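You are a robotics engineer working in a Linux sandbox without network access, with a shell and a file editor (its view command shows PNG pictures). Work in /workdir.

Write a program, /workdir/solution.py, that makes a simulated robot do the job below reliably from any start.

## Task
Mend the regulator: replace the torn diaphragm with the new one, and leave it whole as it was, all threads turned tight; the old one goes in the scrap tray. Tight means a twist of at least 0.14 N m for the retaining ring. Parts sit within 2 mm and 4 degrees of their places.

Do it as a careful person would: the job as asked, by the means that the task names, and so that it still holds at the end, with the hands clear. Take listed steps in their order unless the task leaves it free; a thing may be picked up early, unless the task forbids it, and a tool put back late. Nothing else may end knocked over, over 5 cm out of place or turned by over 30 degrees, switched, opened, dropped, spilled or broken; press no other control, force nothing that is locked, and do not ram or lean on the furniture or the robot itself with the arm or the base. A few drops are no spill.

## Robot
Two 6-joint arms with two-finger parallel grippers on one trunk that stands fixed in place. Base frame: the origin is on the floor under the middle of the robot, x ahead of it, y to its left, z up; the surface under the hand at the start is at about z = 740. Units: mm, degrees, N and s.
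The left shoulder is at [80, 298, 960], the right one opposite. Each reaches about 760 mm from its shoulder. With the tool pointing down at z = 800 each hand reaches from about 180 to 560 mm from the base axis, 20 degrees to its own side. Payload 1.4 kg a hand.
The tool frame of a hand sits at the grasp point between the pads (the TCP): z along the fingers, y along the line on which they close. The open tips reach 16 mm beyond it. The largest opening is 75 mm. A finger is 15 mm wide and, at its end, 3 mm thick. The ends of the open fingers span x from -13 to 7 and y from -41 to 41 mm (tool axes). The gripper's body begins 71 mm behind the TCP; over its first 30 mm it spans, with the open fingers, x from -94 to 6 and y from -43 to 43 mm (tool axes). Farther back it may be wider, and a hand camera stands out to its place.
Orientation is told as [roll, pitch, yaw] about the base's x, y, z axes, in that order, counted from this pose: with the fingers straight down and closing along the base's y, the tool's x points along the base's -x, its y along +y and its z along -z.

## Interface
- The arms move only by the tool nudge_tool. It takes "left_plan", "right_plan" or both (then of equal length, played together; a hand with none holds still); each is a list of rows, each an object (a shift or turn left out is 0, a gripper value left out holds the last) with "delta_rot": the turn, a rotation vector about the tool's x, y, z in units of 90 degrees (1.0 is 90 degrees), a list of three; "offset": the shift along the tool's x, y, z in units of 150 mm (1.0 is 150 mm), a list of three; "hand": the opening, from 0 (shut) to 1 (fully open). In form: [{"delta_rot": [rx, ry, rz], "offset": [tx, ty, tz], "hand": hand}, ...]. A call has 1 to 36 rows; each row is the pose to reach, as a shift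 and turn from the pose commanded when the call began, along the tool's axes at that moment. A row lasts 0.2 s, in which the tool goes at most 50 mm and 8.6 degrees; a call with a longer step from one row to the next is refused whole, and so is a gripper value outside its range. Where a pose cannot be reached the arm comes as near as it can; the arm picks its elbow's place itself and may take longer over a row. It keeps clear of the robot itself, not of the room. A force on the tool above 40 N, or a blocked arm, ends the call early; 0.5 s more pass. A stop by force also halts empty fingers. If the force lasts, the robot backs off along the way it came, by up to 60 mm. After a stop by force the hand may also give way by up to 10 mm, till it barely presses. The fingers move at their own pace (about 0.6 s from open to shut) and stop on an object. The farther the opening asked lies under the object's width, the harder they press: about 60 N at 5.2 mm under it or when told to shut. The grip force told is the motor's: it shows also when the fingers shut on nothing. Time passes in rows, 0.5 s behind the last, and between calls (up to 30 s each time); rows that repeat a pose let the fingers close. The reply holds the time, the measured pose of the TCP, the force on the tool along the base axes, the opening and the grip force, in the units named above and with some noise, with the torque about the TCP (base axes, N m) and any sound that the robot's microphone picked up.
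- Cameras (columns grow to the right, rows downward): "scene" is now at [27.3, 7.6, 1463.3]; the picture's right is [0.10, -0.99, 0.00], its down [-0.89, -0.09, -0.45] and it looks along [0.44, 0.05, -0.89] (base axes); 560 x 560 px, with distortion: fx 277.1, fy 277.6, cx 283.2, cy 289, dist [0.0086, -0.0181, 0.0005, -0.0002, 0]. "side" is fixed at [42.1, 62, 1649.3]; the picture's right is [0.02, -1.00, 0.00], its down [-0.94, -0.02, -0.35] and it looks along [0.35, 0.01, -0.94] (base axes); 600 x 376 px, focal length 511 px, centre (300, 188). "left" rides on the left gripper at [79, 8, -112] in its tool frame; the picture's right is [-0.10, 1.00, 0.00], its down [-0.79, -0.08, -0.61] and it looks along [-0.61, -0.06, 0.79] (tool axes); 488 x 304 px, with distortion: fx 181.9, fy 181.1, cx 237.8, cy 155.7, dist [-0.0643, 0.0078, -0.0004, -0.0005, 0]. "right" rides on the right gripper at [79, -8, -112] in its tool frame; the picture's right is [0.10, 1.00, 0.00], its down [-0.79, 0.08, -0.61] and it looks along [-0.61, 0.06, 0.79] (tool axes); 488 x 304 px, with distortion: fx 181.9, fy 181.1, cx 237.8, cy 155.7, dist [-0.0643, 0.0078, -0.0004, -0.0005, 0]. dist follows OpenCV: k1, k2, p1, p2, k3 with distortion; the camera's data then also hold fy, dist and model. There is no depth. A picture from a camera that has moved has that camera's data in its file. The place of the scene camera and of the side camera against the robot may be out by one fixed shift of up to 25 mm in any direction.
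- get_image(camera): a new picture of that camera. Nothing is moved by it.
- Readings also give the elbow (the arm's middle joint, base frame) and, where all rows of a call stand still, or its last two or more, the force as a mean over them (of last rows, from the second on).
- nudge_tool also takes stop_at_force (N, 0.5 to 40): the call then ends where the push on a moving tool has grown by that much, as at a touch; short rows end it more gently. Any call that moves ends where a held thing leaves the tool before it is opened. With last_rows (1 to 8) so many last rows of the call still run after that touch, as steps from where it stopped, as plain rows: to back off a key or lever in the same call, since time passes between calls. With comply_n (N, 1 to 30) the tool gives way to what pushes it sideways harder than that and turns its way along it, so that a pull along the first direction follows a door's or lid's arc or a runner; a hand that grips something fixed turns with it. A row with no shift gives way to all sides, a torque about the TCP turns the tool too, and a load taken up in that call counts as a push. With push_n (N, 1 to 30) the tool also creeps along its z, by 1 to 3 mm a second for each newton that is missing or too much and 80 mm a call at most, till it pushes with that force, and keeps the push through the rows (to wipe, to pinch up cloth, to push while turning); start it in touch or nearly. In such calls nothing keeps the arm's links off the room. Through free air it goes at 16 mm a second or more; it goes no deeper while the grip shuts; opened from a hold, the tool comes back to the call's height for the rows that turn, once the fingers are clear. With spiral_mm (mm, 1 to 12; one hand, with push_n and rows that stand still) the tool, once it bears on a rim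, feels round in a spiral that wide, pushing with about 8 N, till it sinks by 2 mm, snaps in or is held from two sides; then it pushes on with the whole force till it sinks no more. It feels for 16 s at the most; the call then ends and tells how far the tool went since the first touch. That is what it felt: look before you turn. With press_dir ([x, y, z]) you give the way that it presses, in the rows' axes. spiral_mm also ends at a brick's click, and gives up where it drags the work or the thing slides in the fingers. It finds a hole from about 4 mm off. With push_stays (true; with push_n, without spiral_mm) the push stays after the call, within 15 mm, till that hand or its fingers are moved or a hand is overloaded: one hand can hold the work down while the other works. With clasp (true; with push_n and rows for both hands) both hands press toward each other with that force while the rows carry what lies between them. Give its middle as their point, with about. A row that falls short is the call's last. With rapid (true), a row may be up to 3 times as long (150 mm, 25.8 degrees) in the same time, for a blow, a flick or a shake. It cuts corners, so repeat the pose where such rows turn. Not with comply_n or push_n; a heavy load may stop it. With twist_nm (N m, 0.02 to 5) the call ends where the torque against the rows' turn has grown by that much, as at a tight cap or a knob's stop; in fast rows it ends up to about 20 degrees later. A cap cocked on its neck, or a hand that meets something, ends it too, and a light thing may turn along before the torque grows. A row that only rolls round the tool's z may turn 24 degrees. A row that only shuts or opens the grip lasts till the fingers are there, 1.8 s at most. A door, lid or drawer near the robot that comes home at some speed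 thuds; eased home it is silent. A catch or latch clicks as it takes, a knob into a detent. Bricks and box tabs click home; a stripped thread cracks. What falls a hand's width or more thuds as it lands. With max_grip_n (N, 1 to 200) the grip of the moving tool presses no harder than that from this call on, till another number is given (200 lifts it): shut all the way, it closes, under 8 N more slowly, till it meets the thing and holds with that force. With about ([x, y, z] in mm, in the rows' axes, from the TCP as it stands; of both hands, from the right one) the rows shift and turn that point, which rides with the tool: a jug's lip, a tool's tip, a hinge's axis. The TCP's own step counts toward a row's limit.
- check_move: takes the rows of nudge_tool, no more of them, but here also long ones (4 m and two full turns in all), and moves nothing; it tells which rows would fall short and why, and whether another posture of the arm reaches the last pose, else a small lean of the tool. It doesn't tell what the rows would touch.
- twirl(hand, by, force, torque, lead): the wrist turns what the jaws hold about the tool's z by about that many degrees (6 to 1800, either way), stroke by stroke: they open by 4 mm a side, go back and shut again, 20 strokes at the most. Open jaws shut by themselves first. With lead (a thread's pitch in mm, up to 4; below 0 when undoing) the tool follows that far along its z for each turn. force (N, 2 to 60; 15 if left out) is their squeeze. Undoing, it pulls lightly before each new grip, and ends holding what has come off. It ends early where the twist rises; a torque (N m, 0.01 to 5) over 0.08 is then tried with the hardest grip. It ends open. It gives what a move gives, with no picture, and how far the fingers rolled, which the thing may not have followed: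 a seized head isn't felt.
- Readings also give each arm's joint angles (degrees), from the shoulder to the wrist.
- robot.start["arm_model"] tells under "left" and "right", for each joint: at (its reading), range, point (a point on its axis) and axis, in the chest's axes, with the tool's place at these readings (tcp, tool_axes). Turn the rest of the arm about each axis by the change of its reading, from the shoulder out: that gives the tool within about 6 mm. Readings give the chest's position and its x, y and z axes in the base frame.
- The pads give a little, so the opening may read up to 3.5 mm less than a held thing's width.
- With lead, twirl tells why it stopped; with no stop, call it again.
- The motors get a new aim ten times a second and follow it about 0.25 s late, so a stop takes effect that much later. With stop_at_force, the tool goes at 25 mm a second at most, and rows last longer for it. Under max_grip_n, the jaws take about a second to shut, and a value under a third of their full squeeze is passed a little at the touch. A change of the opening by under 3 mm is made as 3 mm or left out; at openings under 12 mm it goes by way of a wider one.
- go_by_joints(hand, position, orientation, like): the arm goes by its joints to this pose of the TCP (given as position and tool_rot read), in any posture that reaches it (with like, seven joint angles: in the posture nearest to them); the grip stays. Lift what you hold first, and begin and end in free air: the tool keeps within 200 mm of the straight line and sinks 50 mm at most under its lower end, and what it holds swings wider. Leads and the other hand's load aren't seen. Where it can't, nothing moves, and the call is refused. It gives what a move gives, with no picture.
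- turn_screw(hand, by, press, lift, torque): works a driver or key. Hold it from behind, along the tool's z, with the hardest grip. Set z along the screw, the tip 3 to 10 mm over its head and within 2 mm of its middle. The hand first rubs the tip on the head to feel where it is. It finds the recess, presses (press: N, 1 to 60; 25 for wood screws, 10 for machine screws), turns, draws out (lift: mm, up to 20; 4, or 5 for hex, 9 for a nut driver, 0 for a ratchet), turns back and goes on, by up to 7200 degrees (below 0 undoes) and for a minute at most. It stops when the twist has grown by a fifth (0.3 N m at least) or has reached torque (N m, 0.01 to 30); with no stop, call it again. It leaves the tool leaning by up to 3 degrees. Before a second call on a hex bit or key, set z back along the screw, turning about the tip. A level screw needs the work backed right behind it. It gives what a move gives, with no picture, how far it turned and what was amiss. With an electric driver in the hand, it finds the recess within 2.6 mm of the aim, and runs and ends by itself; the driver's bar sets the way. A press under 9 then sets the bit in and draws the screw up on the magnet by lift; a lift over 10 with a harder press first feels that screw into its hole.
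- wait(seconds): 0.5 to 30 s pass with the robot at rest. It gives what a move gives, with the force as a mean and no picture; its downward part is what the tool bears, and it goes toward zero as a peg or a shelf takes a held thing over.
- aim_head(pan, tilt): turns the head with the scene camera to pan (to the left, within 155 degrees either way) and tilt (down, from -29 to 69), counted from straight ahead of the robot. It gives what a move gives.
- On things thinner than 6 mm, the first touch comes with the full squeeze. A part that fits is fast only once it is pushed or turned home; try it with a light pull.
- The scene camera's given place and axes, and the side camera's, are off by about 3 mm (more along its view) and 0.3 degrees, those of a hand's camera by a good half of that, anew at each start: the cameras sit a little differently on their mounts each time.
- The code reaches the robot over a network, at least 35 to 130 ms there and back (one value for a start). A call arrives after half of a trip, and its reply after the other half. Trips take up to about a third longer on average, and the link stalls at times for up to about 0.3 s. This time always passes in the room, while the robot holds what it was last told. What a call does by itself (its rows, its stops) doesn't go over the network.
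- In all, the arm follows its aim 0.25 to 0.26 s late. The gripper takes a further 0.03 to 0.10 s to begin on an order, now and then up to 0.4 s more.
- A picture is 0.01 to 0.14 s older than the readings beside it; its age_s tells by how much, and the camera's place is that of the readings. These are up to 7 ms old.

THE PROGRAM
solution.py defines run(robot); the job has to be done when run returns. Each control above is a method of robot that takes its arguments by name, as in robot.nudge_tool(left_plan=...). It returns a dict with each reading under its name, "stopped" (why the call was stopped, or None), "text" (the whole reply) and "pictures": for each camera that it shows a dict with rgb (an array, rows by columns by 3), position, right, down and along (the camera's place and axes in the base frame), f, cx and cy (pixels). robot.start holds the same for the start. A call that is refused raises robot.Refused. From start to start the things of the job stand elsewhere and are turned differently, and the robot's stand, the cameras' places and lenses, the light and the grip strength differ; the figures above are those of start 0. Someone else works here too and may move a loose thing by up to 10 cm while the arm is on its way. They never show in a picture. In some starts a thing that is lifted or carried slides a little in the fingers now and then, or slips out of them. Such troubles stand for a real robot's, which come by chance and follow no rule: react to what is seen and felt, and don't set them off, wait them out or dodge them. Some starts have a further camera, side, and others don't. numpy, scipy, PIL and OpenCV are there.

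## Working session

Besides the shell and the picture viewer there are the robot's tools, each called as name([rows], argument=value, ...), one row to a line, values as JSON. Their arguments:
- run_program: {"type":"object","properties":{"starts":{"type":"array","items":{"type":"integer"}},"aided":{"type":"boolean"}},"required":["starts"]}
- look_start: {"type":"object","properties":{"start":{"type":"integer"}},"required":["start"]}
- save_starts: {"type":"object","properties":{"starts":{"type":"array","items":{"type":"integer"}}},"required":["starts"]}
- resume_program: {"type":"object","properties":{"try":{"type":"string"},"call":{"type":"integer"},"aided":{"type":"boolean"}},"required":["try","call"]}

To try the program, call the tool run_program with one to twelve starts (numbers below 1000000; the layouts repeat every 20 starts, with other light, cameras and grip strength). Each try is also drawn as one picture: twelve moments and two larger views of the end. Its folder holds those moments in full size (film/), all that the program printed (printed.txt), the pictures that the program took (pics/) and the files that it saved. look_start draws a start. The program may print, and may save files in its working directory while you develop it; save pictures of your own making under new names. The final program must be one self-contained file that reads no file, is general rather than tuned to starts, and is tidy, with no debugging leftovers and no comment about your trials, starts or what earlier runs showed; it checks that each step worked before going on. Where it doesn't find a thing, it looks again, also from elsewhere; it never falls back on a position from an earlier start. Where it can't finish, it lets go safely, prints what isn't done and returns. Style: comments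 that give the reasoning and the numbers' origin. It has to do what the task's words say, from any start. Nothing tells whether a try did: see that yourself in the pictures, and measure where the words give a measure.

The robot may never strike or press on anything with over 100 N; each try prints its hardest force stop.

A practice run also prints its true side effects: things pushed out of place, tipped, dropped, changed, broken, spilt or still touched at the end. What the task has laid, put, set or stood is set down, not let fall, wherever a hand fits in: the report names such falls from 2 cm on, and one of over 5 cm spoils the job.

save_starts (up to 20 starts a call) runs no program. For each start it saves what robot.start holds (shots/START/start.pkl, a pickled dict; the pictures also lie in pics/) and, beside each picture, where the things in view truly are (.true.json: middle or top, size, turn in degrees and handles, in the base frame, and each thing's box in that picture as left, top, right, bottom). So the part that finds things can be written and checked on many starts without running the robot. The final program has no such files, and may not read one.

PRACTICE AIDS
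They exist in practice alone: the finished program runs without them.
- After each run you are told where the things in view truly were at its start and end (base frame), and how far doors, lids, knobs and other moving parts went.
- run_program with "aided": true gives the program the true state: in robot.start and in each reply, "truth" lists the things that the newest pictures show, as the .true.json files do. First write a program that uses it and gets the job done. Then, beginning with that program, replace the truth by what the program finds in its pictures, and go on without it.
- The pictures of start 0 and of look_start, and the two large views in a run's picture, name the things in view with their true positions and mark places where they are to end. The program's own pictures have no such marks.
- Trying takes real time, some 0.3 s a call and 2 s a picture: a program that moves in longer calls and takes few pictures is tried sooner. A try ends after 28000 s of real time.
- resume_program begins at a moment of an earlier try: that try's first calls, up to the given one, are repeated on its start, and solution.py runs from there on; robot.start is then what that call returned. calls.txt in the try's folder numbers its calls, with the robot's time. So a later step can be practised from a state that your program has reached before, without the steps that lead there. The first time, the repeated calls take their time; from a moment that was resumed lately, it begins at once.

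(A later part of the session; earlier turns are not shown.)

run_program(starts=[41,44], aided=true)

```text
start 41: the program ran to its end; ended at 546 s after 421 calls; force stops 0; side effects: none; picture: runs/028_start41/film.png
truly, at the start (base frame, mm): new diaphragm middle [375.0, 155.0, 771.0], turned 90.0 degrees; purge cover middle [430.0, 20.0, 792.0], turned -90.0 degrees; retaining ring middle [430.0, 20.0, 785.0], turned -90.0 degrees; scrap top [460.0, -175.0, 755.0], turned -90.0 degrees; regulator case middle [413.0, 18.0, 769.0], turned -90.0 degrees; regulator job board middle [405.0, 20.0, 752.0], turned -90.0 degrees; scrap tray middle [460.0, -175.0, 765.0], turned -90.0 degrees
truly, at the end (base frame, mm): new diaphragm middle [407.0, -13.0, 774.0], turned 103.0 degrees; purge cover middle [317.0, 89.0, 761.0], turned -81.0 degrees; retaining ring middle [454.0, 133.0, 758.0], turned -134.0 degrees; torn diaphragm middle [462.0, -178.0, 761.0], turned -102.0 degrees; scrap top [460.0, -175.0, 755.0], turned -90.0 degrees; scrap tray middle [460.0, -175.0, 765.0], turned -90.0 degrees; blue hose middle [552.0, -405.0, 744.0]; red hose middle [552.0, -523.0, 744.0]; regulator case middle [409.0, 19.0, 769.0], turned -79.0 degrees; blue hose plug middle [657.0, -373.0, 747.0], turned -90.0 degrees; regulator job board middle [405.0, 20.0, 752.0], turned -90.0 degrees; blue hose plug middle [657.0, -437.0, 747.0], turned -90.0 degrees; red hose plug middle [657.0, -491.0, 747.0], turned -90.0 degrees
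Trouble: dropped.
Trouble: the new diaphragm does not stay in one place.
Trouble: the new diaphragm does not stay in one place.
Trouble: the new diaphragm does not stay in one place.
Trouble: the new diaphragm does not stay in one place.
Traceback (most recent call last):
  File "solution.py", line 1332, in run
    try: _run(robot)
         ~~~~^^^^^^^
  File "solution.py", line 1244, in run
    if not job.attempt(step, 7):
           ~~~~~~~~~~~^^^^^^^^^
  File "solution.py", line 1320, in attempt
    note('STEP',s.reading['time_s'],[t for t,_ in s.steps()][min(8,len([o for o in OUT if o.startswith('STEP')]))]); s.step=OUT[-1]; return super().attempt(step,tries)
                                                                                                                                            ~~~~~~~~~~~~~~~^^^^^^^^^^^^
  File "solution.py", line 1233, in attempt
    step()
    ~~~~^^
  File "solution.py", line 1354, in <lambda>
    return st[:4]+[('t',lambda: s.trials('new',4)),st[4],('t',lambda: s.trials('cover',4)),st[5],('t',lambda: s.trials('ring',4))]+st[6:]
                                ~~~~~~~~^^^^^^^^^
  File "solution.py", line 1351, in trials
    if not ok or not s.attempt(s.take_ring_off if name=='ring' else lambda: s.carry(name,'mat'),3): raise SystemError
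                                                                                                    ^^^^^^^^^^^^^^^^^
SystemError

start 44: the program ran to its end; ended at 852 s after 841 calls; force stops 0; side effects: ss cover is still touched; picture: runs/028_start44/film.png
truly, at the start (base frame, mm): new diaphragm middle [425.0, 105.0, 771.0], turned 90.0 degrees; purge cover middle [480.0, -30.0, 792.0], turned -90.0 degrees; retaining ring middle [480.0, -30.0, 785.0], turned -90.0 degrees; scrap top [510.0, -225.0, 755.0], turned -90.0 degrees; scrap tray middle [510.0, -225.0, 765.0], turned -90.0 degrees; regulator case middle [463.0, -32.0, 769.0], turned -90.0 degrees; regulator job board middle [455.0, -30.0, 752.0], turned -90.0 degrees; blue hose middle [602.0, -455.0, 744.0]
truly, at the end (base frame, mm): new diaphragm middle [475.0, -42.0, 785.0], turned 28.0 degrees; purge cover middle [523.0, 17.0, 761.0], turned 22.0 degrees; retaining ring middle [413.0, -140.0, 758.0], turned -144.0 degrees; torn diaphragm middle [515.0, -225.0, 761.0], turned -103.0 degrees; scrap top [510.0, -225.0, 755.0], turned -90.0 degrees; regulator case middle [458.0, -44.0, 769.0], turned -94.0 degrees; regulator job board middle [455.0, -30.0, 752.0], turned -90.0 degrees; regulator leaflet middle [744.0, -54.0, 873.0], turned -93.0 degrees; scrap tray middle [510.0, -225.0, 765.0], turned -90.0 degrees; blue hose middle [602.0, -455.0, 744.0]; red hose middle [602.0, -573.0, 744.0]
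Trouble: dropped.
Trouble: dropped.
Trouble: dropped.
Trouble: dropped.
Trouble: dropped.
Trouble: dropped.
Trouble: the fingers get no proper hold of the purge cover.
Trouble: the fingers get no proper hold of the purge cover.
Trouble: the fingers get no proper hold of the purge cover.
Trouble: the fingers get no proper hold of the purge cover.
Traceback (most recent call last):
  File "solution.py", line 1332, in run
    try: _run(robot)
         ~~~~^^^^^^^
  File "solution.py", line 1244, in run
    if not job.attempt(step, 7):
           ~~~~~~~~~~~^^^^^^^^^
  File "solution.py", line 1320, in attempt
    note('STEP',s.reading['time_s'],[t for t,_ in s.steps()][min(8,len([o for o in OUT if o.startswith('STEP')]))]); s.step=OUT[-1]; return super().attempt(step,tries)
                                                                                                                                            ~~~~~~~~~~~~~~~^^^^^^^^^^^^
  File "solution.py", line 1233, in attempt
    step()
    ~~~~^^
  File "solution.py", line 1354, in <lambda>
    return st[:4]+[('t',lambda: s.trials('new',4)),st[4],('t',lambda: s.trials('cover',4)),st[5],('t',lambda: s.trials('ring',4))]+st[6:]
                                                                      ~~~~~~~~^^^^^^^^^^^
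  File "solution.py", line 1351, in trials
    if not ok or not s.attempt(s.take_ring_off if name=='ring' else lambda: s.carry(name,'mat'),3): raise SystemError
                                                                                                    ^^^^^^^^^^^^^^^^^
SystemError
```

```bash
cd /workdir; grep -A25 DROP runs/028_start41/notes.txt | cut -c1-200; echo; grep -E "DROP|TRI|>>|SITS|grasp (new|cover)" runs/028_start44/notes.txt | cut -c1-200; tail -42 runs/028_start44/notes.txt | cut -c1-200
```

```text
DROP new [ -2.7 -19.    2. ] true (array([ -2.3, -17.2,  36. ]), 0) #41
>> Trouble: dropped.
   #42 held new [ 3.6 -0.3 10.9] slid 1.0 tilt 44.2 share -0.00 True err [-85.5 -45.   44.8] tilt 60
   bare 1.00 [330.1 -58.4 751. ]
  push 3       t231 left [330.3 -58.9 757.3] aim [-0.6  0.1 -5.1] yaw -53 F [ 0.2 -1.2  1.3] Tz 0.00 w 29.9 0.2
   #43 see new MISSED 0.34 [432.2  -7.2 751. ] None err [16.8  6.1  6. ] tilt 60 edges 109
   #44 see new MISSED 0.29 [427.3  -5.1 751. ] None err [11.9  8.1  6. ] tilt 60 edges 120
   #45 see new OK 0.52 [411.9  -9.3 778. ] askew err [-3.5  3.9 33. ] tilt 60 edges 120
   #46 see new MISSED 0.22 [427.4  -9.4 751. ] askew err [12.   3.9  6. ] tilt 60 edges 136
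   #47 see new MISSED 0.26 [425.9  -8.2 751. ] askew err [10.5  5.   6. ] tilt 60 edges 142
   #48 see new OK 0.53 [411.4  -9.6 778. ] askew err [-4.   3.7 33. ] tilt 60 edges 142
   #49 see new MISSED 0.21 [427.7 -10.1 751. ] askew err [12.3  3.2  6. ] tilt 60 edges 137
   #50 see new MISSED 0.26 [425.3  -8.2 751. ] askew err [9.9 5.1 6. ] tilt 60 edges 142
   #51 see new OK 0.53 [411.6  -9.6 778. ] askew err [-3.8  3.7 33. ] tilt 60 edges 142
   #52 see new MISSED 0.24 [426.9 -10.3 751. ] askew err [11.5  3.   6. ] tilt 60 edges 135
   #53 see new MISSED 0.28 [424.8  -7.9 751. ] askew err [9.4 5.4 6. ] tilt 60 edges 140
   #54 see new OK 0.53 [411.6  -9.8 778. ] askew err [-3.8  3.4 33. ] tilt 60 edges 140
   #55 see new MISSED 0.24 [426.3 -10.5 751. ] askew err [10.9  2.8  6. ] tilt 60 edges 136
   #56 see new MISSED 0.25 [425.6  -8.4 751. ] askew err [10.2  4.9  6. ] tilt 60 edges 141
   #57 see new OK 0.52 [411.6  -9.3 778. ] askew err [-3.8  3.9 33. ] tilt 60 edges 141
   #58 see new MISSED 0.24 [426.4 -10.  751. ] askew err [11.   3.3  6. ] tilt 60 edges 137
   #59 see new MISSED 0.26 [425.6  -7.8 751. ] askew err [10.2  5.5  6. ] tilt 60 edges 142
   #60 see new OK 0.53 [411.6  -9.6 778. ] askew err [-3.8  3.7 33. ] tilt 60 edges 142
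   #61 see new MISSED 0.25 [426.6 -10.1 751. ] askew err [11.2  3.2  6. ] tilt 60 edges 137
   #62 see new MISSED 0.25 [425.6  -8.2 751. ] askew err [10.2  5.1  6. ] tilt 60 edges 143
   #63 see new OK 0.52 [411.6  -9.3 778. ] askew err [-3.8  3.9 33. ] tilt 60 edges 143

  grasp cover  t168 right [483.3 -37.7 797.2] aim [0.3 0.8 1.2] yaw 32 F [-2.5 -2.4 -0.7] Tz 0.02 w 26.8 30.1
  grasp new    t218 left [429.3 102.3 775.9] aim [-0.4 -0.4 -1.2] yaw -28 F [-2.9  1.4  1.8] Tz 0.00 w 9.9 29.6
DROP new [-14.4   3.9   1.1] true (array([-13.5,   4.4,  36. ]), 0) #41
>> Trouble: dropped.
  SITS new False off 12.1 tilt 15.4 true (array([-11.5,   7.4,  36. ]), 0)
  SITS new False off 11.8 tilt 15.9 true (array([-11.5,   7.4,  36. ]), 0)
  TRI new True share 0.89 [471.  -33.9 789.8] tilt 4 [-0.8 -0.1 10. ] true tilt 0 mid err [-1.8 -2.4  3.2] #51
  grasp new    t257 right [469.5 -34.  801.8] aim [-0.6  0.1  0.6] yaw 3 F [ 3.9  3.  -0.3] Tz 0.06 w 9.9 28.7
  grasp new    t280 right [ 386.6 -233.4  763.1] aim [-1.7 -0.3  0.6] yaw 12 F [0.3 0.  0.2] Tz 0.03 w 9.9 27.0
  SITS new True off 0.5 tilt 11.7 true (array([ 0.5,  0.4, 28. ]), 0)
TRIAL new ok True true (array([ 0.5,  0.4, 28. ]), 0) #60
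  grasp new    t311 right [482.6 -40.7 788.8] aim [ 0.8 -1.2 -1.7] yaw 31 F [-4.6 -2.4 -0.4] Tz 0.01 w 9.9 26.6
  grasp new    t328 right [ 387.4 -233.3  763.6] aim [ 0.4 -0.6  1.1] yaw 11 F [-1.5 -0.6  1.1] Tz 0.02 w 9.9 30.7
DROP new [12.8  1.4  1.9] true (array([ 0.5,  1.4, 23. ]), 27) #69
>> Trouble: dropped.
  SITS new False off 8.9 tilt 15.8 true (array([ 0.5,  0.4, 22. ]), 27)
  SITS new False off 8.2 tilt 16.5 true (array([ 0.5,  0.4, 22. ]), 27)
  TRI new True share 0.87 [484.8 -39.3 786.8] tilt 22 [-3.3 -1.7  9.3] true tilt 27 mid err [-0.6 -1.8  2.8] #80
  grasp new    t366 right [480.2 -41.8 796.8] aim [-0.8 -0.6 -0.6] yaw 32 F [-0.6 -0.5  0. ] Tz 0.01 w 10.1 29.8
  grasp new    t382 right [ 388.  -230.4  760.7] aim [-1.2  0.6 -1.8] yaw 12 F [2.6 0.2 0. ] Tz -0.06 w 9.9 26.9
  SITS new True off 0.6 tilt 10.6 true (array([ 0.4,  0.9, 28. ]), 0)
TRIAL new ok True true (array([ 0.4,  0.9, 28. ]), 0) #89
  grasp new    t409 right [482.2 -41.1 789.4] aim [-0.1  0.7 -1. ] yaw 32 F [3.3 2.6 1.6] Tz -0.04 w 9.9 30.5
  grasp new    t425 right [ 385.9 -232.8  762.8] aim [-0.3 -0.   0.3] yaw 12 F [1.8 1.1 0. ] Tz -0.02 w 9.9 30.3
DROP new [-0.9  7.4  0.5] true (array([ 0.3,  4.2, 21. ]), 25) #98
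>> Trouble: dropped.
  SITS new False off 8.7 tilt 15.5 true (array([ 0.3,  4.2, 22. ]), 24)
  SITS new False off 9.0 tilt 15.4 true (array([ 0.3,  4.2, 22. ]), 24)
  TRI new True share 0.88 [480.7 -36.5 788. ] tilt 21 [-0.2 -3.6  9.3] true tilt 24 mid err [-1.7 -2.3  2.1] #108
  grasp new    t464 right [480.5 -40.8 798.4] aim [ 0.1 -0.1 -0.3] yaw 93 F [1.9 1.5 0. ] Tz -0.02 w 10.1 27.5
  grasp new    t480 right [ 393.  -230.9  762. ] aim [ 0.4 -0.8 -0.5] yaw 12 F [1.8 0.3 1.3] Tz -0.01 w 9.9 26.8
  SITS new True off 0.7 tilt 11.7 true (array([-0.7,  0.2, 28. ]), 0)
TRIAL new ok True true (array([-0.7,  0.2, 28. ]), 0) #117
  grasp new    t507 right [481.2 -41.1 790.3] aim [ 0.7  1.1 -0.2] yaw 32 F [3.6 2.7 0.4] Tz -0.01 w 9.9 27.6
  grasp new    t523 right [ 385.8 -232.7  762. ] aim [-0.  -1.1 -0.5] yaw 12 F [-0.1  0.1 -0.8] Tz 0.00 w 9.9 25.9
DROP new [12.9 10.4  2.3] true (array([12.2,  9.5, 36. ]), 0) #126
>> Trouble: dropped.
  SITS new False off 20.8 tilt 6.9 true (array([12.2,  9.5, 36. ]), 0)
  SITS new False off 20.7 tilt 8.0 true (array([12.2,  9.5, 36. ]), 0)
  TRI new True share 0.88 [491.9 -34.2 788.8] tilt 1 [-0.1 -0.1 10. ] true tilt 0 mid err [-1.4 -2.7  2.2] #136
  grasp new    t559 right [492.1 -34.7 801.2] aim [ 0.4 -0.3  1. ] yaw 62 F [2.9 3.  0.2] Tz 0.00 w 9.9 30.5
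  grasp new    t577 right [ 386.3 -233.4  762.4] aim [-0.6 -0.5 -0.1] yaw 12 F [-2.2  0.1  0.1] Tz 0.07 w 9.9 29.7
  SITS new True off 0.7 tilt 10.1 true (array([ 0. ,  0.7, 28. ]), 0)
TRIAL new ok True true (array([ 0. ,  0.7, 28. ]), 0) #145
  grasp new    t604 right [482.  -45.8 790.1] aim [ 1.3 -0.2 -0.4] yaw 31 F [4.7 2.6 1.1] Tz 0.01 w 9.9 30.0
  grasp new    t620 right [ 387.4 -231.1  762.3] aim [ 0.7  1.2 -0.2] yaw 12 F [ 0.4 -0.1  0.2] Tz 0.00 w 9.9 30.0
  SITS new True off 0.3 tilt 9.0 true (array([-0.1,  0.9, 28. ]), 0)
  grasp cover  t652 right [372.6  24.5 764.1] aim [ 0.3 -0.2 -0.9] yaw 46 F [0.  0.5 2.5] Tz 0.00 w 27.0 26.4
DROP cover [ 0.  -3.1  3.9] true (array([-2.1, -5.1, 34. ]), 10) #160
>> Trouble: dropped.
  SITS cover False off 2.6 tilt 12.3 true (array([-4.1, -3.1, 34. ]), 9)
  SITS cover False off 2.6 tilt 11.2 true (array([-4.1, -3.1, 34. ]), 9)
  TRI cover True share 0.90 [477.2 -50.2 790.8] tilt 10 [-1.1 -1.4  9.8] true tilt 9 mid err [-0.1 -2.1  0.1] #169
  grasp cover  t681 right [475.4 -52.2 803.4] aim [-0.3 -0.  -1.1] yaw 46 F [-1.9 -0.3  0.5] Tz -0.02 w 26.8 27.1
  grasp cover  t700 right [370.5  24.3 764.1] aim [ 0.5 -0.1 -0.9] yaw 47 F [0.1 0.9 0.2] Tz 0.00 w 26.8 26.7
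  SITS cover True off 0.3 tilt 3.0 true (array([-0.1,  0.2, 31. ]), 0)
TRIAL cover ok True true (array([-0.1,  0.2, 31. ]), 0) #178
  grasp cover  t732 right [480.2 -46.6 795.2] aim [-0.   0.7 -0.8] yaw 31 F [3.4 0.9 0.6] Tz 0.02 w 26.8 27.3
  grasp cover  t748 right [366.2  24.5 764.4] aim [-0.7 -0.9 -0.6] yaw 47 F [-0.8 -0.6 -0.4] Tz -0.01 w 27.0 27.1
DROP cover [ 7.6 19.4  0.5] true (array([49.9, 75.2,  0. ]), 180) #187
>> Trouble: dropped.
  SITS cover False off 88.2 tilt 0.0 true (array([49.9, 75.2,  0. ]), 180)
  SITS cover False off 90.7 tilt 0.0 true (array([49.9, 75.2,  0. ]), 180)
  TRI cover True share 0.87 [531.9  27.4 762.8] tilt 3 [-0.4  0.4 10. ] true tilt 180 mid err [ 1.1 -0.6 12.2] #196
>> Trouble: the fingers get no proper hold of the purge cover.
  SITS cover False off 91.4 tilt 0.0 true (array([53.9, 72.2,  0. ]), 180)
  SITS cover False off 91.5 tilt 0.0 true (array([53.9, 72.2,  0. ]), 180)
  TRI cover True share 0.87 [536.5  24.7 762.5] tilt 4 [-0.4  0.5 10. ] true tilt 180 mid err [ 1.7 -0.1 12. ] #203
>> Trouble: the fingers get no proper hold of the purge cover.
  SITS cover False off 91.9 tilt 0.0 true (array([46.9, 65.2,  0. ]), 180)
  SITS cover False off 82.7 tilt 0.0 true (array([46.9, 65.2,  0. ]), 180)
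  TRI cover True share 0.86 [528.9  17.8 763.5] tilt 3 [-0.3  0.5 10. ] true tilt 180 mid err [ 1.2 -0.  13. ] #210
>> Trouble: the fingers get no proper hold of the purge cover.
  SITS cover False off 81.9 tilt 0.0 true (array([48.9, 60.2,  0. ]), 180)
  SITS cover False off 79.6 tilt 0.0 true (array([48.9, 60.2,  0. ]), 180)
  TRI cover True share 0.87 [529.7  12.9 763.8] tilt 2 [-0.   0.3 10. ] true tilt 180 mid err [ 0.3 -0.2 13.2] #217
>> Trouble: the fingers get no proper hold of the purge cover.
TRIAL cover ok False true (array([48.9, 60.2,  0. ]), 180) #218
  push 3       t738 right [368.2  23.7 762.8] aim [ 0.5 -0.  -1.5] yaw 46 F [-0.4 -0.1  4.1] Tz -0.02 w 26.8 27.5
   #182 see cover OK 0.88 [367.3  24.9 751. ] mat err [-0.  -1.8  0. ] tilt 0 edges 109
STEP 742.4 t
   #183 see cover OK 0.88 [367.1  25.4 751. ] mat err [-0.3 -1.3  0. ] tilt 0 edges 110
   #184 see cover OK 0.88 [366.8  25.4 751. ] mat err [-0.5 -1.3  0. ] tilt 0 edges 100
  grasp cover  t748 right [366.2  24.5 764.4] aim [-0.7 -0.9 -0.6] yaw 47 F [-0.8 -0.6 -0.4] Tz -0.01 w 27.0 27.1
   #185 held cover [ 2.2  0.7 13.6] slid 0.9 tilt 0.7 share 0.86 False err [-0.3 -2.  -0.6] tilt 1
   #185 see case OK 0.87 [480.2 -48.5 751. ] -4 err [-0.1 -1.8  0. ] tilt 0 yawerr 0 edges 142
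   #186 held cover [ 2.4  0.2 13.7] slid 0.8 tilt 0.0 share 0.88 False err [-0.  -1.8 -0.7] tilt 0
   #186 see case OK 0.89 [480.5 -48.3 751. ] -4 err [ 0.2 -1.5  0. ] tilt 0 yawerr 1 edges 140
DROP cover [ 7.6 19.4  0.5] true (array([49.9, 75.2,  0. ]), 180) #187
>> Trouble: dropped.
   #188 held cover [ 2.4  0.2 13.7] slid 0.8 tilt 40.5 share 0.00 True err [-158.    -4.1   45.6] tilt 180
   bare 1.00 [372.2  23.5 751. ]
  push 3       t762 right [372.   23.8 759.5] aim [ 0.2  1.1 -5.3] yaw 46 F [0.5 0.7 0.3] Tz 0.05 w 45.0 0.1
   #189 see cover MISSED 0.00 [392.2 137.2 751. ] None err [-138.2  108.9    0. ] tilt 180 edges 96
   #190 see cover OK 0.78 [527.9  26.1 765. ] askew err [-2.5 -2.2 14. ] tilt 180 edges 155
   #191 see cover OK 0.85 [530.1  27.6 765. ] askew err [-0.3 -0.7 14. ] tilt 180 edges 114
  SITS cover False off 88.2 tilt 0.0 true (array([49.9, 75.2,  0. ]), 180)
   #193 see cover OK 0.85 [530.1  28.1 765. ] askew err [-0.3 -0.2 14. ] tilt 180 edges 115
  SITS cover False off 90.7 tilt 0.0 true (array([49.9, 75.2,  0. ]), 180)
  TRI cover True share 0.87 [531.9  27.4 762.8] tilt 3 [-0.4  0.4 10. ] true tilt 180 mid err [ 1.1 -0.6 12.2] #196
>> Trouble: the fingers get no proper hold of the purge cover.
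   #198 see cover OK 0.86 [534.5  25.7 765. ] askew err [ 0.1  0.4 14. ] tilt 180 edges 115
  SITS cover False off 91.4 tilt 0.0 true (array([53.9, 72.2,  0. ]), 180)
   #200 see cover OK 0.85 [534.5  26.4 765. ] askew err [ 0.1  1.1 14. ] tilt 180 edges 115
  SITS cover False off 91.5 tilt 0.0 true (array([53.9, 72.2,  0. ]), 180)
  TRI cover True share 0.87 [536.5  24.7 762.5] tilt 4 [-0.4  0.5 10. ] true tilt 180 mid err [ 1.7 -0.1 12. ] #203
>> Trouble: the fingers get no proper hold of the purge cover.
   #205 see cover OK 0.85 [527.4  19.8 765. ] askew err [ 0.   1.5 14. ] tilt 180 edges 89
  SITS cover False off 91.9 tilt 0.0 true (array([46.9, 65.2,  0. ]), 180)
   #207 see cover OK 0.85 [527.4  19.5 765. ] askew err [ 0.   1.2 14. ] tilt 180 edges 89
  SITS cover False off 82.7 tilt 0.0 true (array([46.9, 65.2,  0. ]), 180)
  TRI cover True share 0.86 [528.9  17.8 763.5] tilt 3 [-0.3  0.5 10. ] true tilt 180 mid err [ 1.2 -0.  13. ] #210
>> Trouble: the fingers get no proper hold of the purge cover.
   #212 see cover OK 0.85 [528.9  14.9 765. ] askew err [-0.4  1.6 14. ] tilt 180 edges 144
  SITS cover False off 81.9 tilt 0.0 true (array([48.9, 60.2,  0. ]), 180)
   #214 see cover OK 0.85 [529.2  14.9 765. ] askew err [-0.2  1.6 14. ] tilt 180 edges 144
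  SITS cover False off 79.6 tilt 0.0 true (array([48.9, 60.2,  0. ]), 180)
  TRI cover True share 0.87 [529.7  12.9 763.8] tilt 2 [-0.   0.3 10. ] true tilt 180 mid err [ 0.3 -0.2 13.2] #217
>> Trouble: the fingers get no proper hold of the purge cover.
TRIAL cover ok False true (array([48.9, 60.2,  0. ]), 180) #218
```

```bash
cd /workdir; ls runs/020_start28; grep -rl "left the tool" runs/*/printed.txt runs/*/calls.txt runs/*/notes.txt 2>/dev/null; cat runs/020_start28/printed.txt | cut -c1-220 | head -70
```

```text
calls.txt
film
film.png
log.pkl
pics
printed.txt
solution.py
runs/020_start28/printed.txt
runs/022_start23/printed.txt
runs/022_start23/notes.txt
find the work 0.0
unscrew the retaining ring 3.7
  grasp ring     t18 #6 left [379.91 119.51 787.7 ] aim [-0.09 -0.49  0.23] yaw -118 F [1.  0.7 1.5] T [-0.06  0.03 -0.01] w 57.7 58.0
  twist 0.09     t21 #6 left [376.66 122.7  783.16] aim [-3.25  3.19 -4.54] yaw -57 F [ 0.2  0.7 26.1] T [-0.15 -0.08 -0.09] w 57.7 57.5
  case turned 1.0 [380. 120. 751.] true rel (60.0, (array([379.96, 119.3 , 751.  ]), 1.0, 0))
  grasp ring     t31 #8 left [379.87 120.02 786.89] aim [-0.13  0.02 -0.59] yaw -117 F [-0.9  0.6 -0.1] T [ 0.02  0.06 -0.03] w 57.7 57.7
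  twist 0.06     t36 #8 left [380.09 120.12 786.96] aim [0.21 0.1  0.07] yaw 59 F [-0.6  0.1 10.8] T [-0.05 -0.24 -0.06] w 57.7 57.9
  case turned 1.0 [379. 120. 751.] true rel (-124.0, (array([379.92, 119.59, 751.  ]), 2.0, 0))
  grasp ring     t49 #10 left [378.32 120.56 785.51] aim [-0.68  0.56 -1.96] yaw -117 F [-1.   0.  -0.2] T [-0.01 -0.04  0.04] w 57.7 58.3
  twist 0.04     t54 #10 left [378.59 120.84 785.23] aim [ 0.27  0.27 -0.28] yaw 58 F [-1.3  0.8 10.8] T [-0.09 -0.26 -0.04] w 57.7 57.9
  case turned 1.0 [379. 120. 751.] true rel (51.0, (array([378.87, 119.89, 751.  ]), 3.0, 0))
  grasp ring     t65 #12 left [378.88 120.02 786.61] aim [-0.12  0.02 -0.86] yaw -118 F [ 0.   0.4 -0.1] T [ 0.02  0.03 -0.01] w 57.4 58.1
  twist 0.06     t70 #12 left [378.77 120.37 786.7 ] aim [-0.12  0.35  0.09] yaw 58 F [-2.1  1.9  9.6] T [-0.05 -0.2  -0.06] w 57.4 58.6
  case turned 1.0 [378. 121. 751.] true rel (-134.0, (array([377.82, 120.18, 751.  ]), 4.0, 0))
  grasp ring     t83 #14 left [379.1  120.69 787.  ] aim [ 1.1  -0.31 -0.47] yaw -117 F [0.1 0.2 0.8] T [ 0.02  0.   -0.01] w 57.4 57.5
  twist 0.05     t88 #14 left [378.49 119.98 786.83] aim [-0.61 -0.72 -0.18] yaw 58 F [-2.3 -0.4 10.3] T [ 0.11 -0.24 -0.05] w 57.4 57.9
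  case turned 1.0 [378. 120. 751.] true rel (41.0, (array([378.76, 120.47, 751.  ]), 5.0, 0))
  grasp ring     t99 #16 left [378.52 119.36 787.41] aim [ 0.52 -0.64 -0.06] yaw -118 F [-0.1  0.2  0.4] T [ 0.   -0.07  0.  ] w 57.7 58.0
  twist 0.03     t104 #16 left [378.59 119.24 786.91] aim [ 0.07 -0.13 -0.51] yaw 58 F [-2.2  1.5 10.2] T [-0.14 -0.15 -0.03] w 57.7 58.1
  case turned 1.0 [379. 120. 751.] true rel (-143.0, (array([378.7 , 119.77, 751.  ]), 6.0, 0))
  grasp ring     t116 #18 left [378.48 119.42 786.88] aim [-0.52 -0.58 -0.59] yaw -118 F [-1.   0.9  0. ] T [ 0.02 -0.04  0.03] w 57.7 58.3
  twist 0.11     t120 #18 left [378.52 118.9  785.8 ] aim [ 0.04 -0.53 -1.09] yaw 58 F [-2.7  0.4 10.8] T [-0.08 -0.18 -0.11] w 57.7 57.7
  case turned 1.0 [379. 120. 751.] true rel (32.0, (array([378.63, 119.06, 751.  ]), 7.0, 0))
  grasp ring     t129 #20 left [378.87 119.86 790.84] aim [-0.13 -0.14 -0.39] yaw -30 F [0.4 0.4 1.4] T [ 0.04  0.01 -0.01] w 57.7 57.7
lay the ring aside 130.0
   held ring [ -0.78   1.21 -10.14] tilt 0 edges 106
  let go ring    t136 #22 left [447.6  206.19 759.58] aim [ 0.03  0.6  -1.55] yaw -13 F [-1.3  0.5  4.6] T [ 0.1  -0.05  0.05] w 57.7 58.0
  lies ring mat (array([446., 208., 751.]), 56.0, 0)
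lift the purge cover out 139.5
  grasp cover    t149 #25 left [379.65 120.24 794.73] aim [ 0.65 -0.76 -1.24] yaw -29 F [ 0.  -0.9 -0.1] T [-0.02  0.03 -0.03] w 27.0 15.7
   held cover [  0.64   0.43 -12.63] tilt 0 edges 111
   !! 154.5 stopped in row 5 (left hand): the held thing left the tool; the commanded pose is now the measured one
The purge cover slipped out of the fingers; looking for it.
  lies cover mat (array([317.,  23., 751.]), -14.0, 0)
put the torn diaphragm in the scrap tray 156.6
  grasp old      t166 #29 left [379.97 121.14 789.23] aim [-0.03  0.14 -1.24] yaw -29 F [-1.   0.1  0. ] T [-0.02 -0.02  0.03] w 10.0 19.3
   held old [ -1.28   0.12 -10.01] tilt 0 edges 74
  let go old     t173 #30 left [411.24 -75.66 764.5 ] aim [-0.04 -0.54 -0.51] yaw -47 F [-1.9  1.1  2.9] T [-0.01  0.05 -0.04] w 10.0 19.1
  lies old tray (array([411., -75., 755.]), -8.0, 0)
put the new diaphragm in 176.6
  grasp new      t187 #33 left [323.98 255.06 774.92] aim [-1.02  0.06 -1.55] yaw -10 F [-2.7  0.2  0.6] T [ 0.    0.05 -0.02] w 10.0 20.7
   held new [  0.98   0.58 -10.3 ] tilt 0 edges 87
   held new [  0.9    0.64 -10.1 ] tilt 0 edges 72
   held new [  0.77   0.01 -14.59] tilt 10 edges 74
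  let go new     t215 #36 left [379.19 121.86 790.12] aim [-0.44  0.95 -3.47] yaw -29 F [-0.4  0.2  3.2] T [0.05 0.09 0.03] w 10.0 20.3
  lies new case (array([381., 122., 779.]), 161.0, 0)
put the purge cover back 219.2
  grasp cover    t228 #39 left [316.37  24.31 763.38] aim [-0.63  1.31 -1.6 ] yaw -47 F [-0.8  1.4  0.7] T [0.03 0.01 0.01] w 27.4 17.0
   held cover [  1.15  -0.69 -12.24] tilt 0 edges 95
   held cover [  1.09  -0.55 -13.  ] tilt 1 edges 81
  let go cover   t243 #41 left [379.15 121.02 794.26] aim [-0.76 -1.55 -0.74] yaw -29 F [ 0.5 -0.2  1.8] T [ 0.05 -0.01 -0.02] w 27.4 16.5
  lies cover case (array([381., 122., 782.]), 4.0, 0)
set the ring on the neck 247.1
  grasp ring     t254 #44 left [446.13 207.89 761.22] aim [ 0.13 -0.11  0.74] yaw -13 F [-0.1 -0.6  1.9] T [-0.06 -0.01  0.  ] w 57.7 57.9
   held ring [  1.05   0.2  -11.69] tilt 1 edges 109
   held ring [  1.46   0.81 -11.11] tilt 0 edges 98
   held ring [  1.33  -0.11 -12.1 ] tilt 2 edges 97
  let go ring    t282 #47 left [379.96 120.65 792.5 ] aim [ 0.28 -1.46 -1.34] yaw -29 F [ 1.  -0.4  1.5] T [-0.05 -0.1  -0.02] w 57.7 58.2
  lies ring case (array([381., 122., 782.]), 41.0, 0)
turn the ring tight 285.6
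  grasp ring     t290 #49 left [380.77 122.4  787.71] aim [-0.23  0.4   0.24] yaw 59 F [-0.7 -0.3  1.9] T [-0.01  0.07 -0.02] w 57.7 58.2
  twist 0.05     t295 #49 left [380.28 121.77 786.2 ] aim [-0.49 -0.62 -1.51] yaw -117 F [0.2 0.5 9.5] T [-0.05 -0.15  0.05] w 57.7 57.7
  case turned 0.0 [379. 123. 751.] true rel (-145.0, (array([378.39, 122.92, 751.  ]), 10.0, 0))
  grasp ring     t305 #51 left [379.14 123.81 787.85] aim [0.14 0.81 0.38] yaw 59 F [-0.9 -0.8  0.9] T [0.01 0.05 0.  ] w 57.4 58.1
  twist 0.03     t310 #51 left [377.82 121.97 786.06] aim [-1.32 -1.83 -1.79] yaw -117 F [-2.8  1.4 10.2] T [-0.15 -0.21  0.03] w 57.4 58.1
  case turned -1.0 [378. 124. 751.] true rel (40.0, (array([378.48, 123.63, 751.  ]), 9.0, 0))
  grasp ring     t320 #53 left [378.41 124.14 787.85] aim [0.41 0.14 0.37] yaw 59 F [-0.1  0.8  1.6] T [0.01 0.07 0.02] w 57.4 57.9
  twist 0.05     t324 #53 left [377.11 122.57 786.47] aim [-1.3  -1.56 -1.38] yaw -117 F [-3.1  0.4 10.7] T [-0.06 -0.15  0.05] w 57.4 57.9
  case turned -1.0 [377. 127. 751.] true rel (-136.0, (array([376.56, 126.35, 751.  ]), 8.0, 0))
  grasp ring     t337 #55 left [377.05 127.11 785.04] aim [ 0.05  0.11 -2.43] yaw 59 F [-0.5 -0.7  0.6] T [-0.03  0.   -0.03] w 57.4 57.8
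```

```bash
cd /workdir; grep -B12 -A8 "left the tool" runs/022_start23/notes.txt | cut -c1-200; grep -n "15[0-6]\." runs/020_start28/calls.txt | cut -c1-260; echo; grep -h "held" runs/02[1-8]*/notes.txt | grep -E "slid ([3-9]|[0-9][0-9])\.|tilt ([5-9]|[0-9][0-9])$" | cut -c1-160 | head -40
```

```text
  push 3       t732 left [434.1  41.1 804. ] aim [ 5.2 -3.4  7.9] yaw -35 F [-0.7  0.5  4.8] Tz 0.03 w 26.8 26.7
   #137 see cover OK 0.94 [437.5  39.4 782. ] neck err [ 4.3 -2.7 -3. ] tilt 10 edges 148
   #138 see case OK 0.84 [427.5  46.2 751. ] 42 err [-0.   1.4  0. ] tilt 0 yawerr -1 edges 148
   #138 see cover OK 0.94 [437.7  39.4 782. ] neck err [ 4.6 -2.7 -3. ] tilt 10 edges 148
  SITS cover False off 12.4 tilt 2.4 true (array([ 5.7, -2.9, 34. ]), 10)
>> Trouble: the purge cover does not lie as it should.
TRIAL cover inj [ 0.7  1.3 -0.1] total [ 1.4  0.8 -0. ] ok False true (array([ 5.7, -2.9, 34. ]), 10) #138
STEP 736.7 set the ring on the neck
STEP 742.1 set the ring on the neck
   #139 see cover OK 0.95 [437.2  39.4 782. ] neck err [ 4.1 -2.7 -3. ] tilt 10 edges 145
   #140 see cover OK 0.96 [438.2  38.4 782. ] neck err [ 5.1 -3.7 -3. ] tilt 10 edges 140
   settle [-0.2 -0.   2.3] [-0.2  0.1  2.2] [-0.3  0.2  2. ] [-0.3  0.2  2. ] [ 0.   0.5 -3.2] then [ 0.   0.2 -2.9] [ 0.1  0.2 -2.9]
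   !! 756.6 stopped in row 1 (left hand): the held thing left the tool; the commanded pose is now the measured one
>> Trouble: stopped in row 1 (left hand): the held thing left the tool; the commanded pose is now the measured one.
   #141 see cover OK 0.96 [426.2  46.4 782. ] neck err [0.1 0.4 0. ] tilt 0 edges 144
   #142 see cover OK 0.95 [426.2  46.4 782. ] neck err [0.1 0.4 0. ] tilt 0 edges 150
   #143 see cover OK 0.95 [426.5  46.6 782. ] neck err [0.3 0.6 0. ] tilt 0 edges 147
   settle [-1.   0.3 -0.5] [-1.2  0.2 -0.7] [-1.2  0.4 -1.1] [-0.5  0.  -0.5] then [-0.5 -0.1 -0.5] [-0.4 -0.1 -0.4]
  grasp cover  t775 left [427.6  46.9 795.1] aim [ 1.1  0.3 -0.8] yaw -35 F [-0.5  0.2 -0.1] Tz 0.05 w 27.0 25.7
   #144 held cover [ 4.1 -1.  12.9] slid 1.1 tilt 3.0 share 0.90 False err [ 0.1 -1.3 -0.7] tilt 0
   bare 0.96 [324.9  88.7 751. ]
  push 3       t783 left [326.1  88.7 762.6] aim [-0.3 -0.1 -1.9] yaw -39 F [-0.2 -0.3 -0.4] Tz 0.01 w 27.0 26.3
137:137 150.5 s nudge_tool
138:138 151.2 s nudge_tool
139:139 152.8 s nudge_tool
140:140 152.8 s get_image
141:141 154.5 s nudge_tool
142:142 155.7 s nudge_tool
143:143 156.6 s nudge_tool
144:144 156.6 s get_image

   #23 held ring [0.4 0.2 6.8] slid 3.0 tilt 10.5 share 0.80 True err [ 3.  -0.4  1.7] tilt 0
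   #175 held cover [ 1.9 -1.  11.9] slid 4.1 tilt 24.7 share 0.60 True err [ 9.9 -6.3 11.6] tilt 53
   #176 held cover [ 1.1 -0.7 11.4] slid 5.1 tilt 25.5 share 0.60 True err [10.8 -6.2 10.5] tilt 53
   #177 held cover [-1.1 -1.8  9.9] slid 7.9 tilt 24.0 share 0.62 True err [ 10.  -10.5  12.8] tilt 53
   #55 held new [ 8.5 -2.   9.9] slid 3.4 tilt 16.5 share 0.62 True err [ 1.8 -5.2  9.2] tilt 20
   #56 held new [ 7.1 -0.5  9.2] slid 1.3 tilt 22.5 share 0.59 True err [ 3.  -2.4 10.2] tilt 21
   #97 held new [ 7.6 -1.  12.1] slid 4.8 tilt 1.5 share 0.73 False err [1.8 1.3 0.1] tilt 4
   #98 held new [ 7.1 -0.8 11.9] slid 4.3 tilt 6.7 share 0.72 False err [ 1.7 -0.4 -1.3] tilt 3
   #216 held ring [-3.6 -1.   5.9] slid 5.6 tilt 21.0 share 0.65 True err [4.  1.  4.1] tilt 0
   #218 held ring [-2.6  0.   6.7] slid 4.3 tilt 16.5 share 0.75 True err [3.8 0.5 2.6] tilt 1
   #221 held ring [-3.8 -0.5  6.2] slid 5.5 tilt 24.0 share 0.66 True err [5.  1.4 3.2] tilt 0
   #223 held ring [-2.4  1.2  7.3] slid 4.0 tilt 16.5 share 0.76 True err [4.  0.7 2.7] tilt 1
   #226 held ring [-4.4 -1.   6.3] slid 6.1 tilt 24.0 share 0.62 True err [5.  1.5 3.8] tilt 0
   #228 held ring [-3.3  1.   7.3] slid 4.7 tilt 18.0 share 0.74 True err [4.  1.5 2.7] tilt 1
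   #23 held ring [-1.2  1.   6.9] slid 4.4 tilt 15.7 share 0.71 True err [ 2.7 -0.2  3.1] tilt 0
   #51 held new [ 1.  -1.  11.1] slid 3.4 tilt 1.5 share 0.53 False err [ 0.4 -0.  -0. ] tilt 1
   #153 held cover [ 3.3 -0.8 13.7] slid 1.1 tilt 0.7 share 0.86 False err [0.2 0.4 2.4] tilt 5
   #155 held cover [ 2.9 -0.8 13.5] slid 0.8 tilt 0.7 share 0.85 False err [0.1 1.4 2.4] tilt 5
   #220 held ring [-3.2 -0.7  5.5] slid 6.8 tilt 15.7 share 0.66 True err [ 4.3 -1.8  4.9] tilt 0
   #221 held ring [-4.9  2.3  4.4] slid 9.0 tilt 27.7 share 0.58 True err [7.  0.1 6.4] tilt 1
   #222 held ring [-7.9 -0.2  2.5] slid 12.2 tilt 42.7 share 0.65 True err [ 8.4 -2.   8.7] tilt 0
   #223 held ring [-1.3  1.8  7. ] slid 4.6 tilt 10.5 share 0.68 False err [ 4.7 -0.   3.3] tilt 0
   #225 held ring [-3.5 -1.3  5.9] slid 6.9 tilt 15.7 share 0.65 True err [ 4.9 -1.8  5.2] tilt 0
   #226 held ring [-5.6  2.2  4.6] slid 9.5 tilt 27.0 share 0.59 True err [ 7.  -1.6  5.7] tilt 0
   #227 held ring [-8.6 -0.3  2.7] slid 12.7 tilt 30.0 share 0.66 True err [ 9.3 -1.9  8.8] tilt 0
   #228 held ring [-2.8  1.7  6.6] slid 6.1 tilt 18.0 share 0.64 True err [ 6.  -0.6  3.1] tilt 0
   #230 held ring [-3.5 -1.   6.4] slid 6.7 tilt 18.0 share 0.65 True err [ 5.2 -2.5  4.7] tilt 0
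   #231 held ring [-6.   1.   4.8] slid 9.6 tilt 27.0 share 0.60 True err [ 6.8 -1.6  6.6] tilt 0
   #232 held ring [-8.6 -0.   3.2] slid 12.5 tilt 30.0 share 0.65 True err [ 9.1 -1.5  7.5] tilt 0
   #233 held ring [-1.7  2.   7.8] slid 4.9 tilt 12.0 share 0.69 False err [5.2 0.3 2.4] tilt 0
   #23 held ring [-0.   1.5 11.1] slid 5.0 tilt 12.0 share 0.67 False err [ 3.  -1.5 -0.5] tilt 0
   #35 held old [-1.3 -1.7 11. ] slid 3.9 tilt 1.5 share 0.62 False err [ 1.8 -1.2  0. ] tilt 1
   #36 held old [-0.9 -1.  11.3] slid 3.2 tilt 4.5 share 0.61 False err [ 1.4 -1.  -0.2] tilt 0
   #22 held ring [-1.7 -0.5  7.4] slid 3.3 tilt 12.0 share 0.66 False err [ 3.4 -1.   1.5] tilt 0
   #37 held ring [-5.5 -0.2  5.8] slid 9.5 tilt 0.7 share 0.53 True err [ 7.5 -3.1  5.8] tilt 0
   #23 held ring [-0.8  1.   7.3] slid 3.9 tilt 15.7 share 0.52 True err [ 2.5 -1.1  2. ] tilt 0
   #42 held new [ 3.6 -0.3 10.9] slid 1.0 tilt 44.2 share -0.00 True err [-85.5 -45.   44.8] tilt 60
   #70 held new [ 2.7  0.5 11.9] slid 0.7 tilt 35.2 share -0.00 True err [ -94.9 -190.7   19.6] tilt 27
   #82 held new [-1.6 -1.  11.7] slid 1.8 tilt 23.2 share 0.59 True err [ 1.6 -1.2 10.3] tilt 27
   #99 held new [ 1.4  0.  11. ] slid 1.0 tilt 25.5 share -0.00 True err [ -94.9 -193.7   18.6] tilt 24
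```

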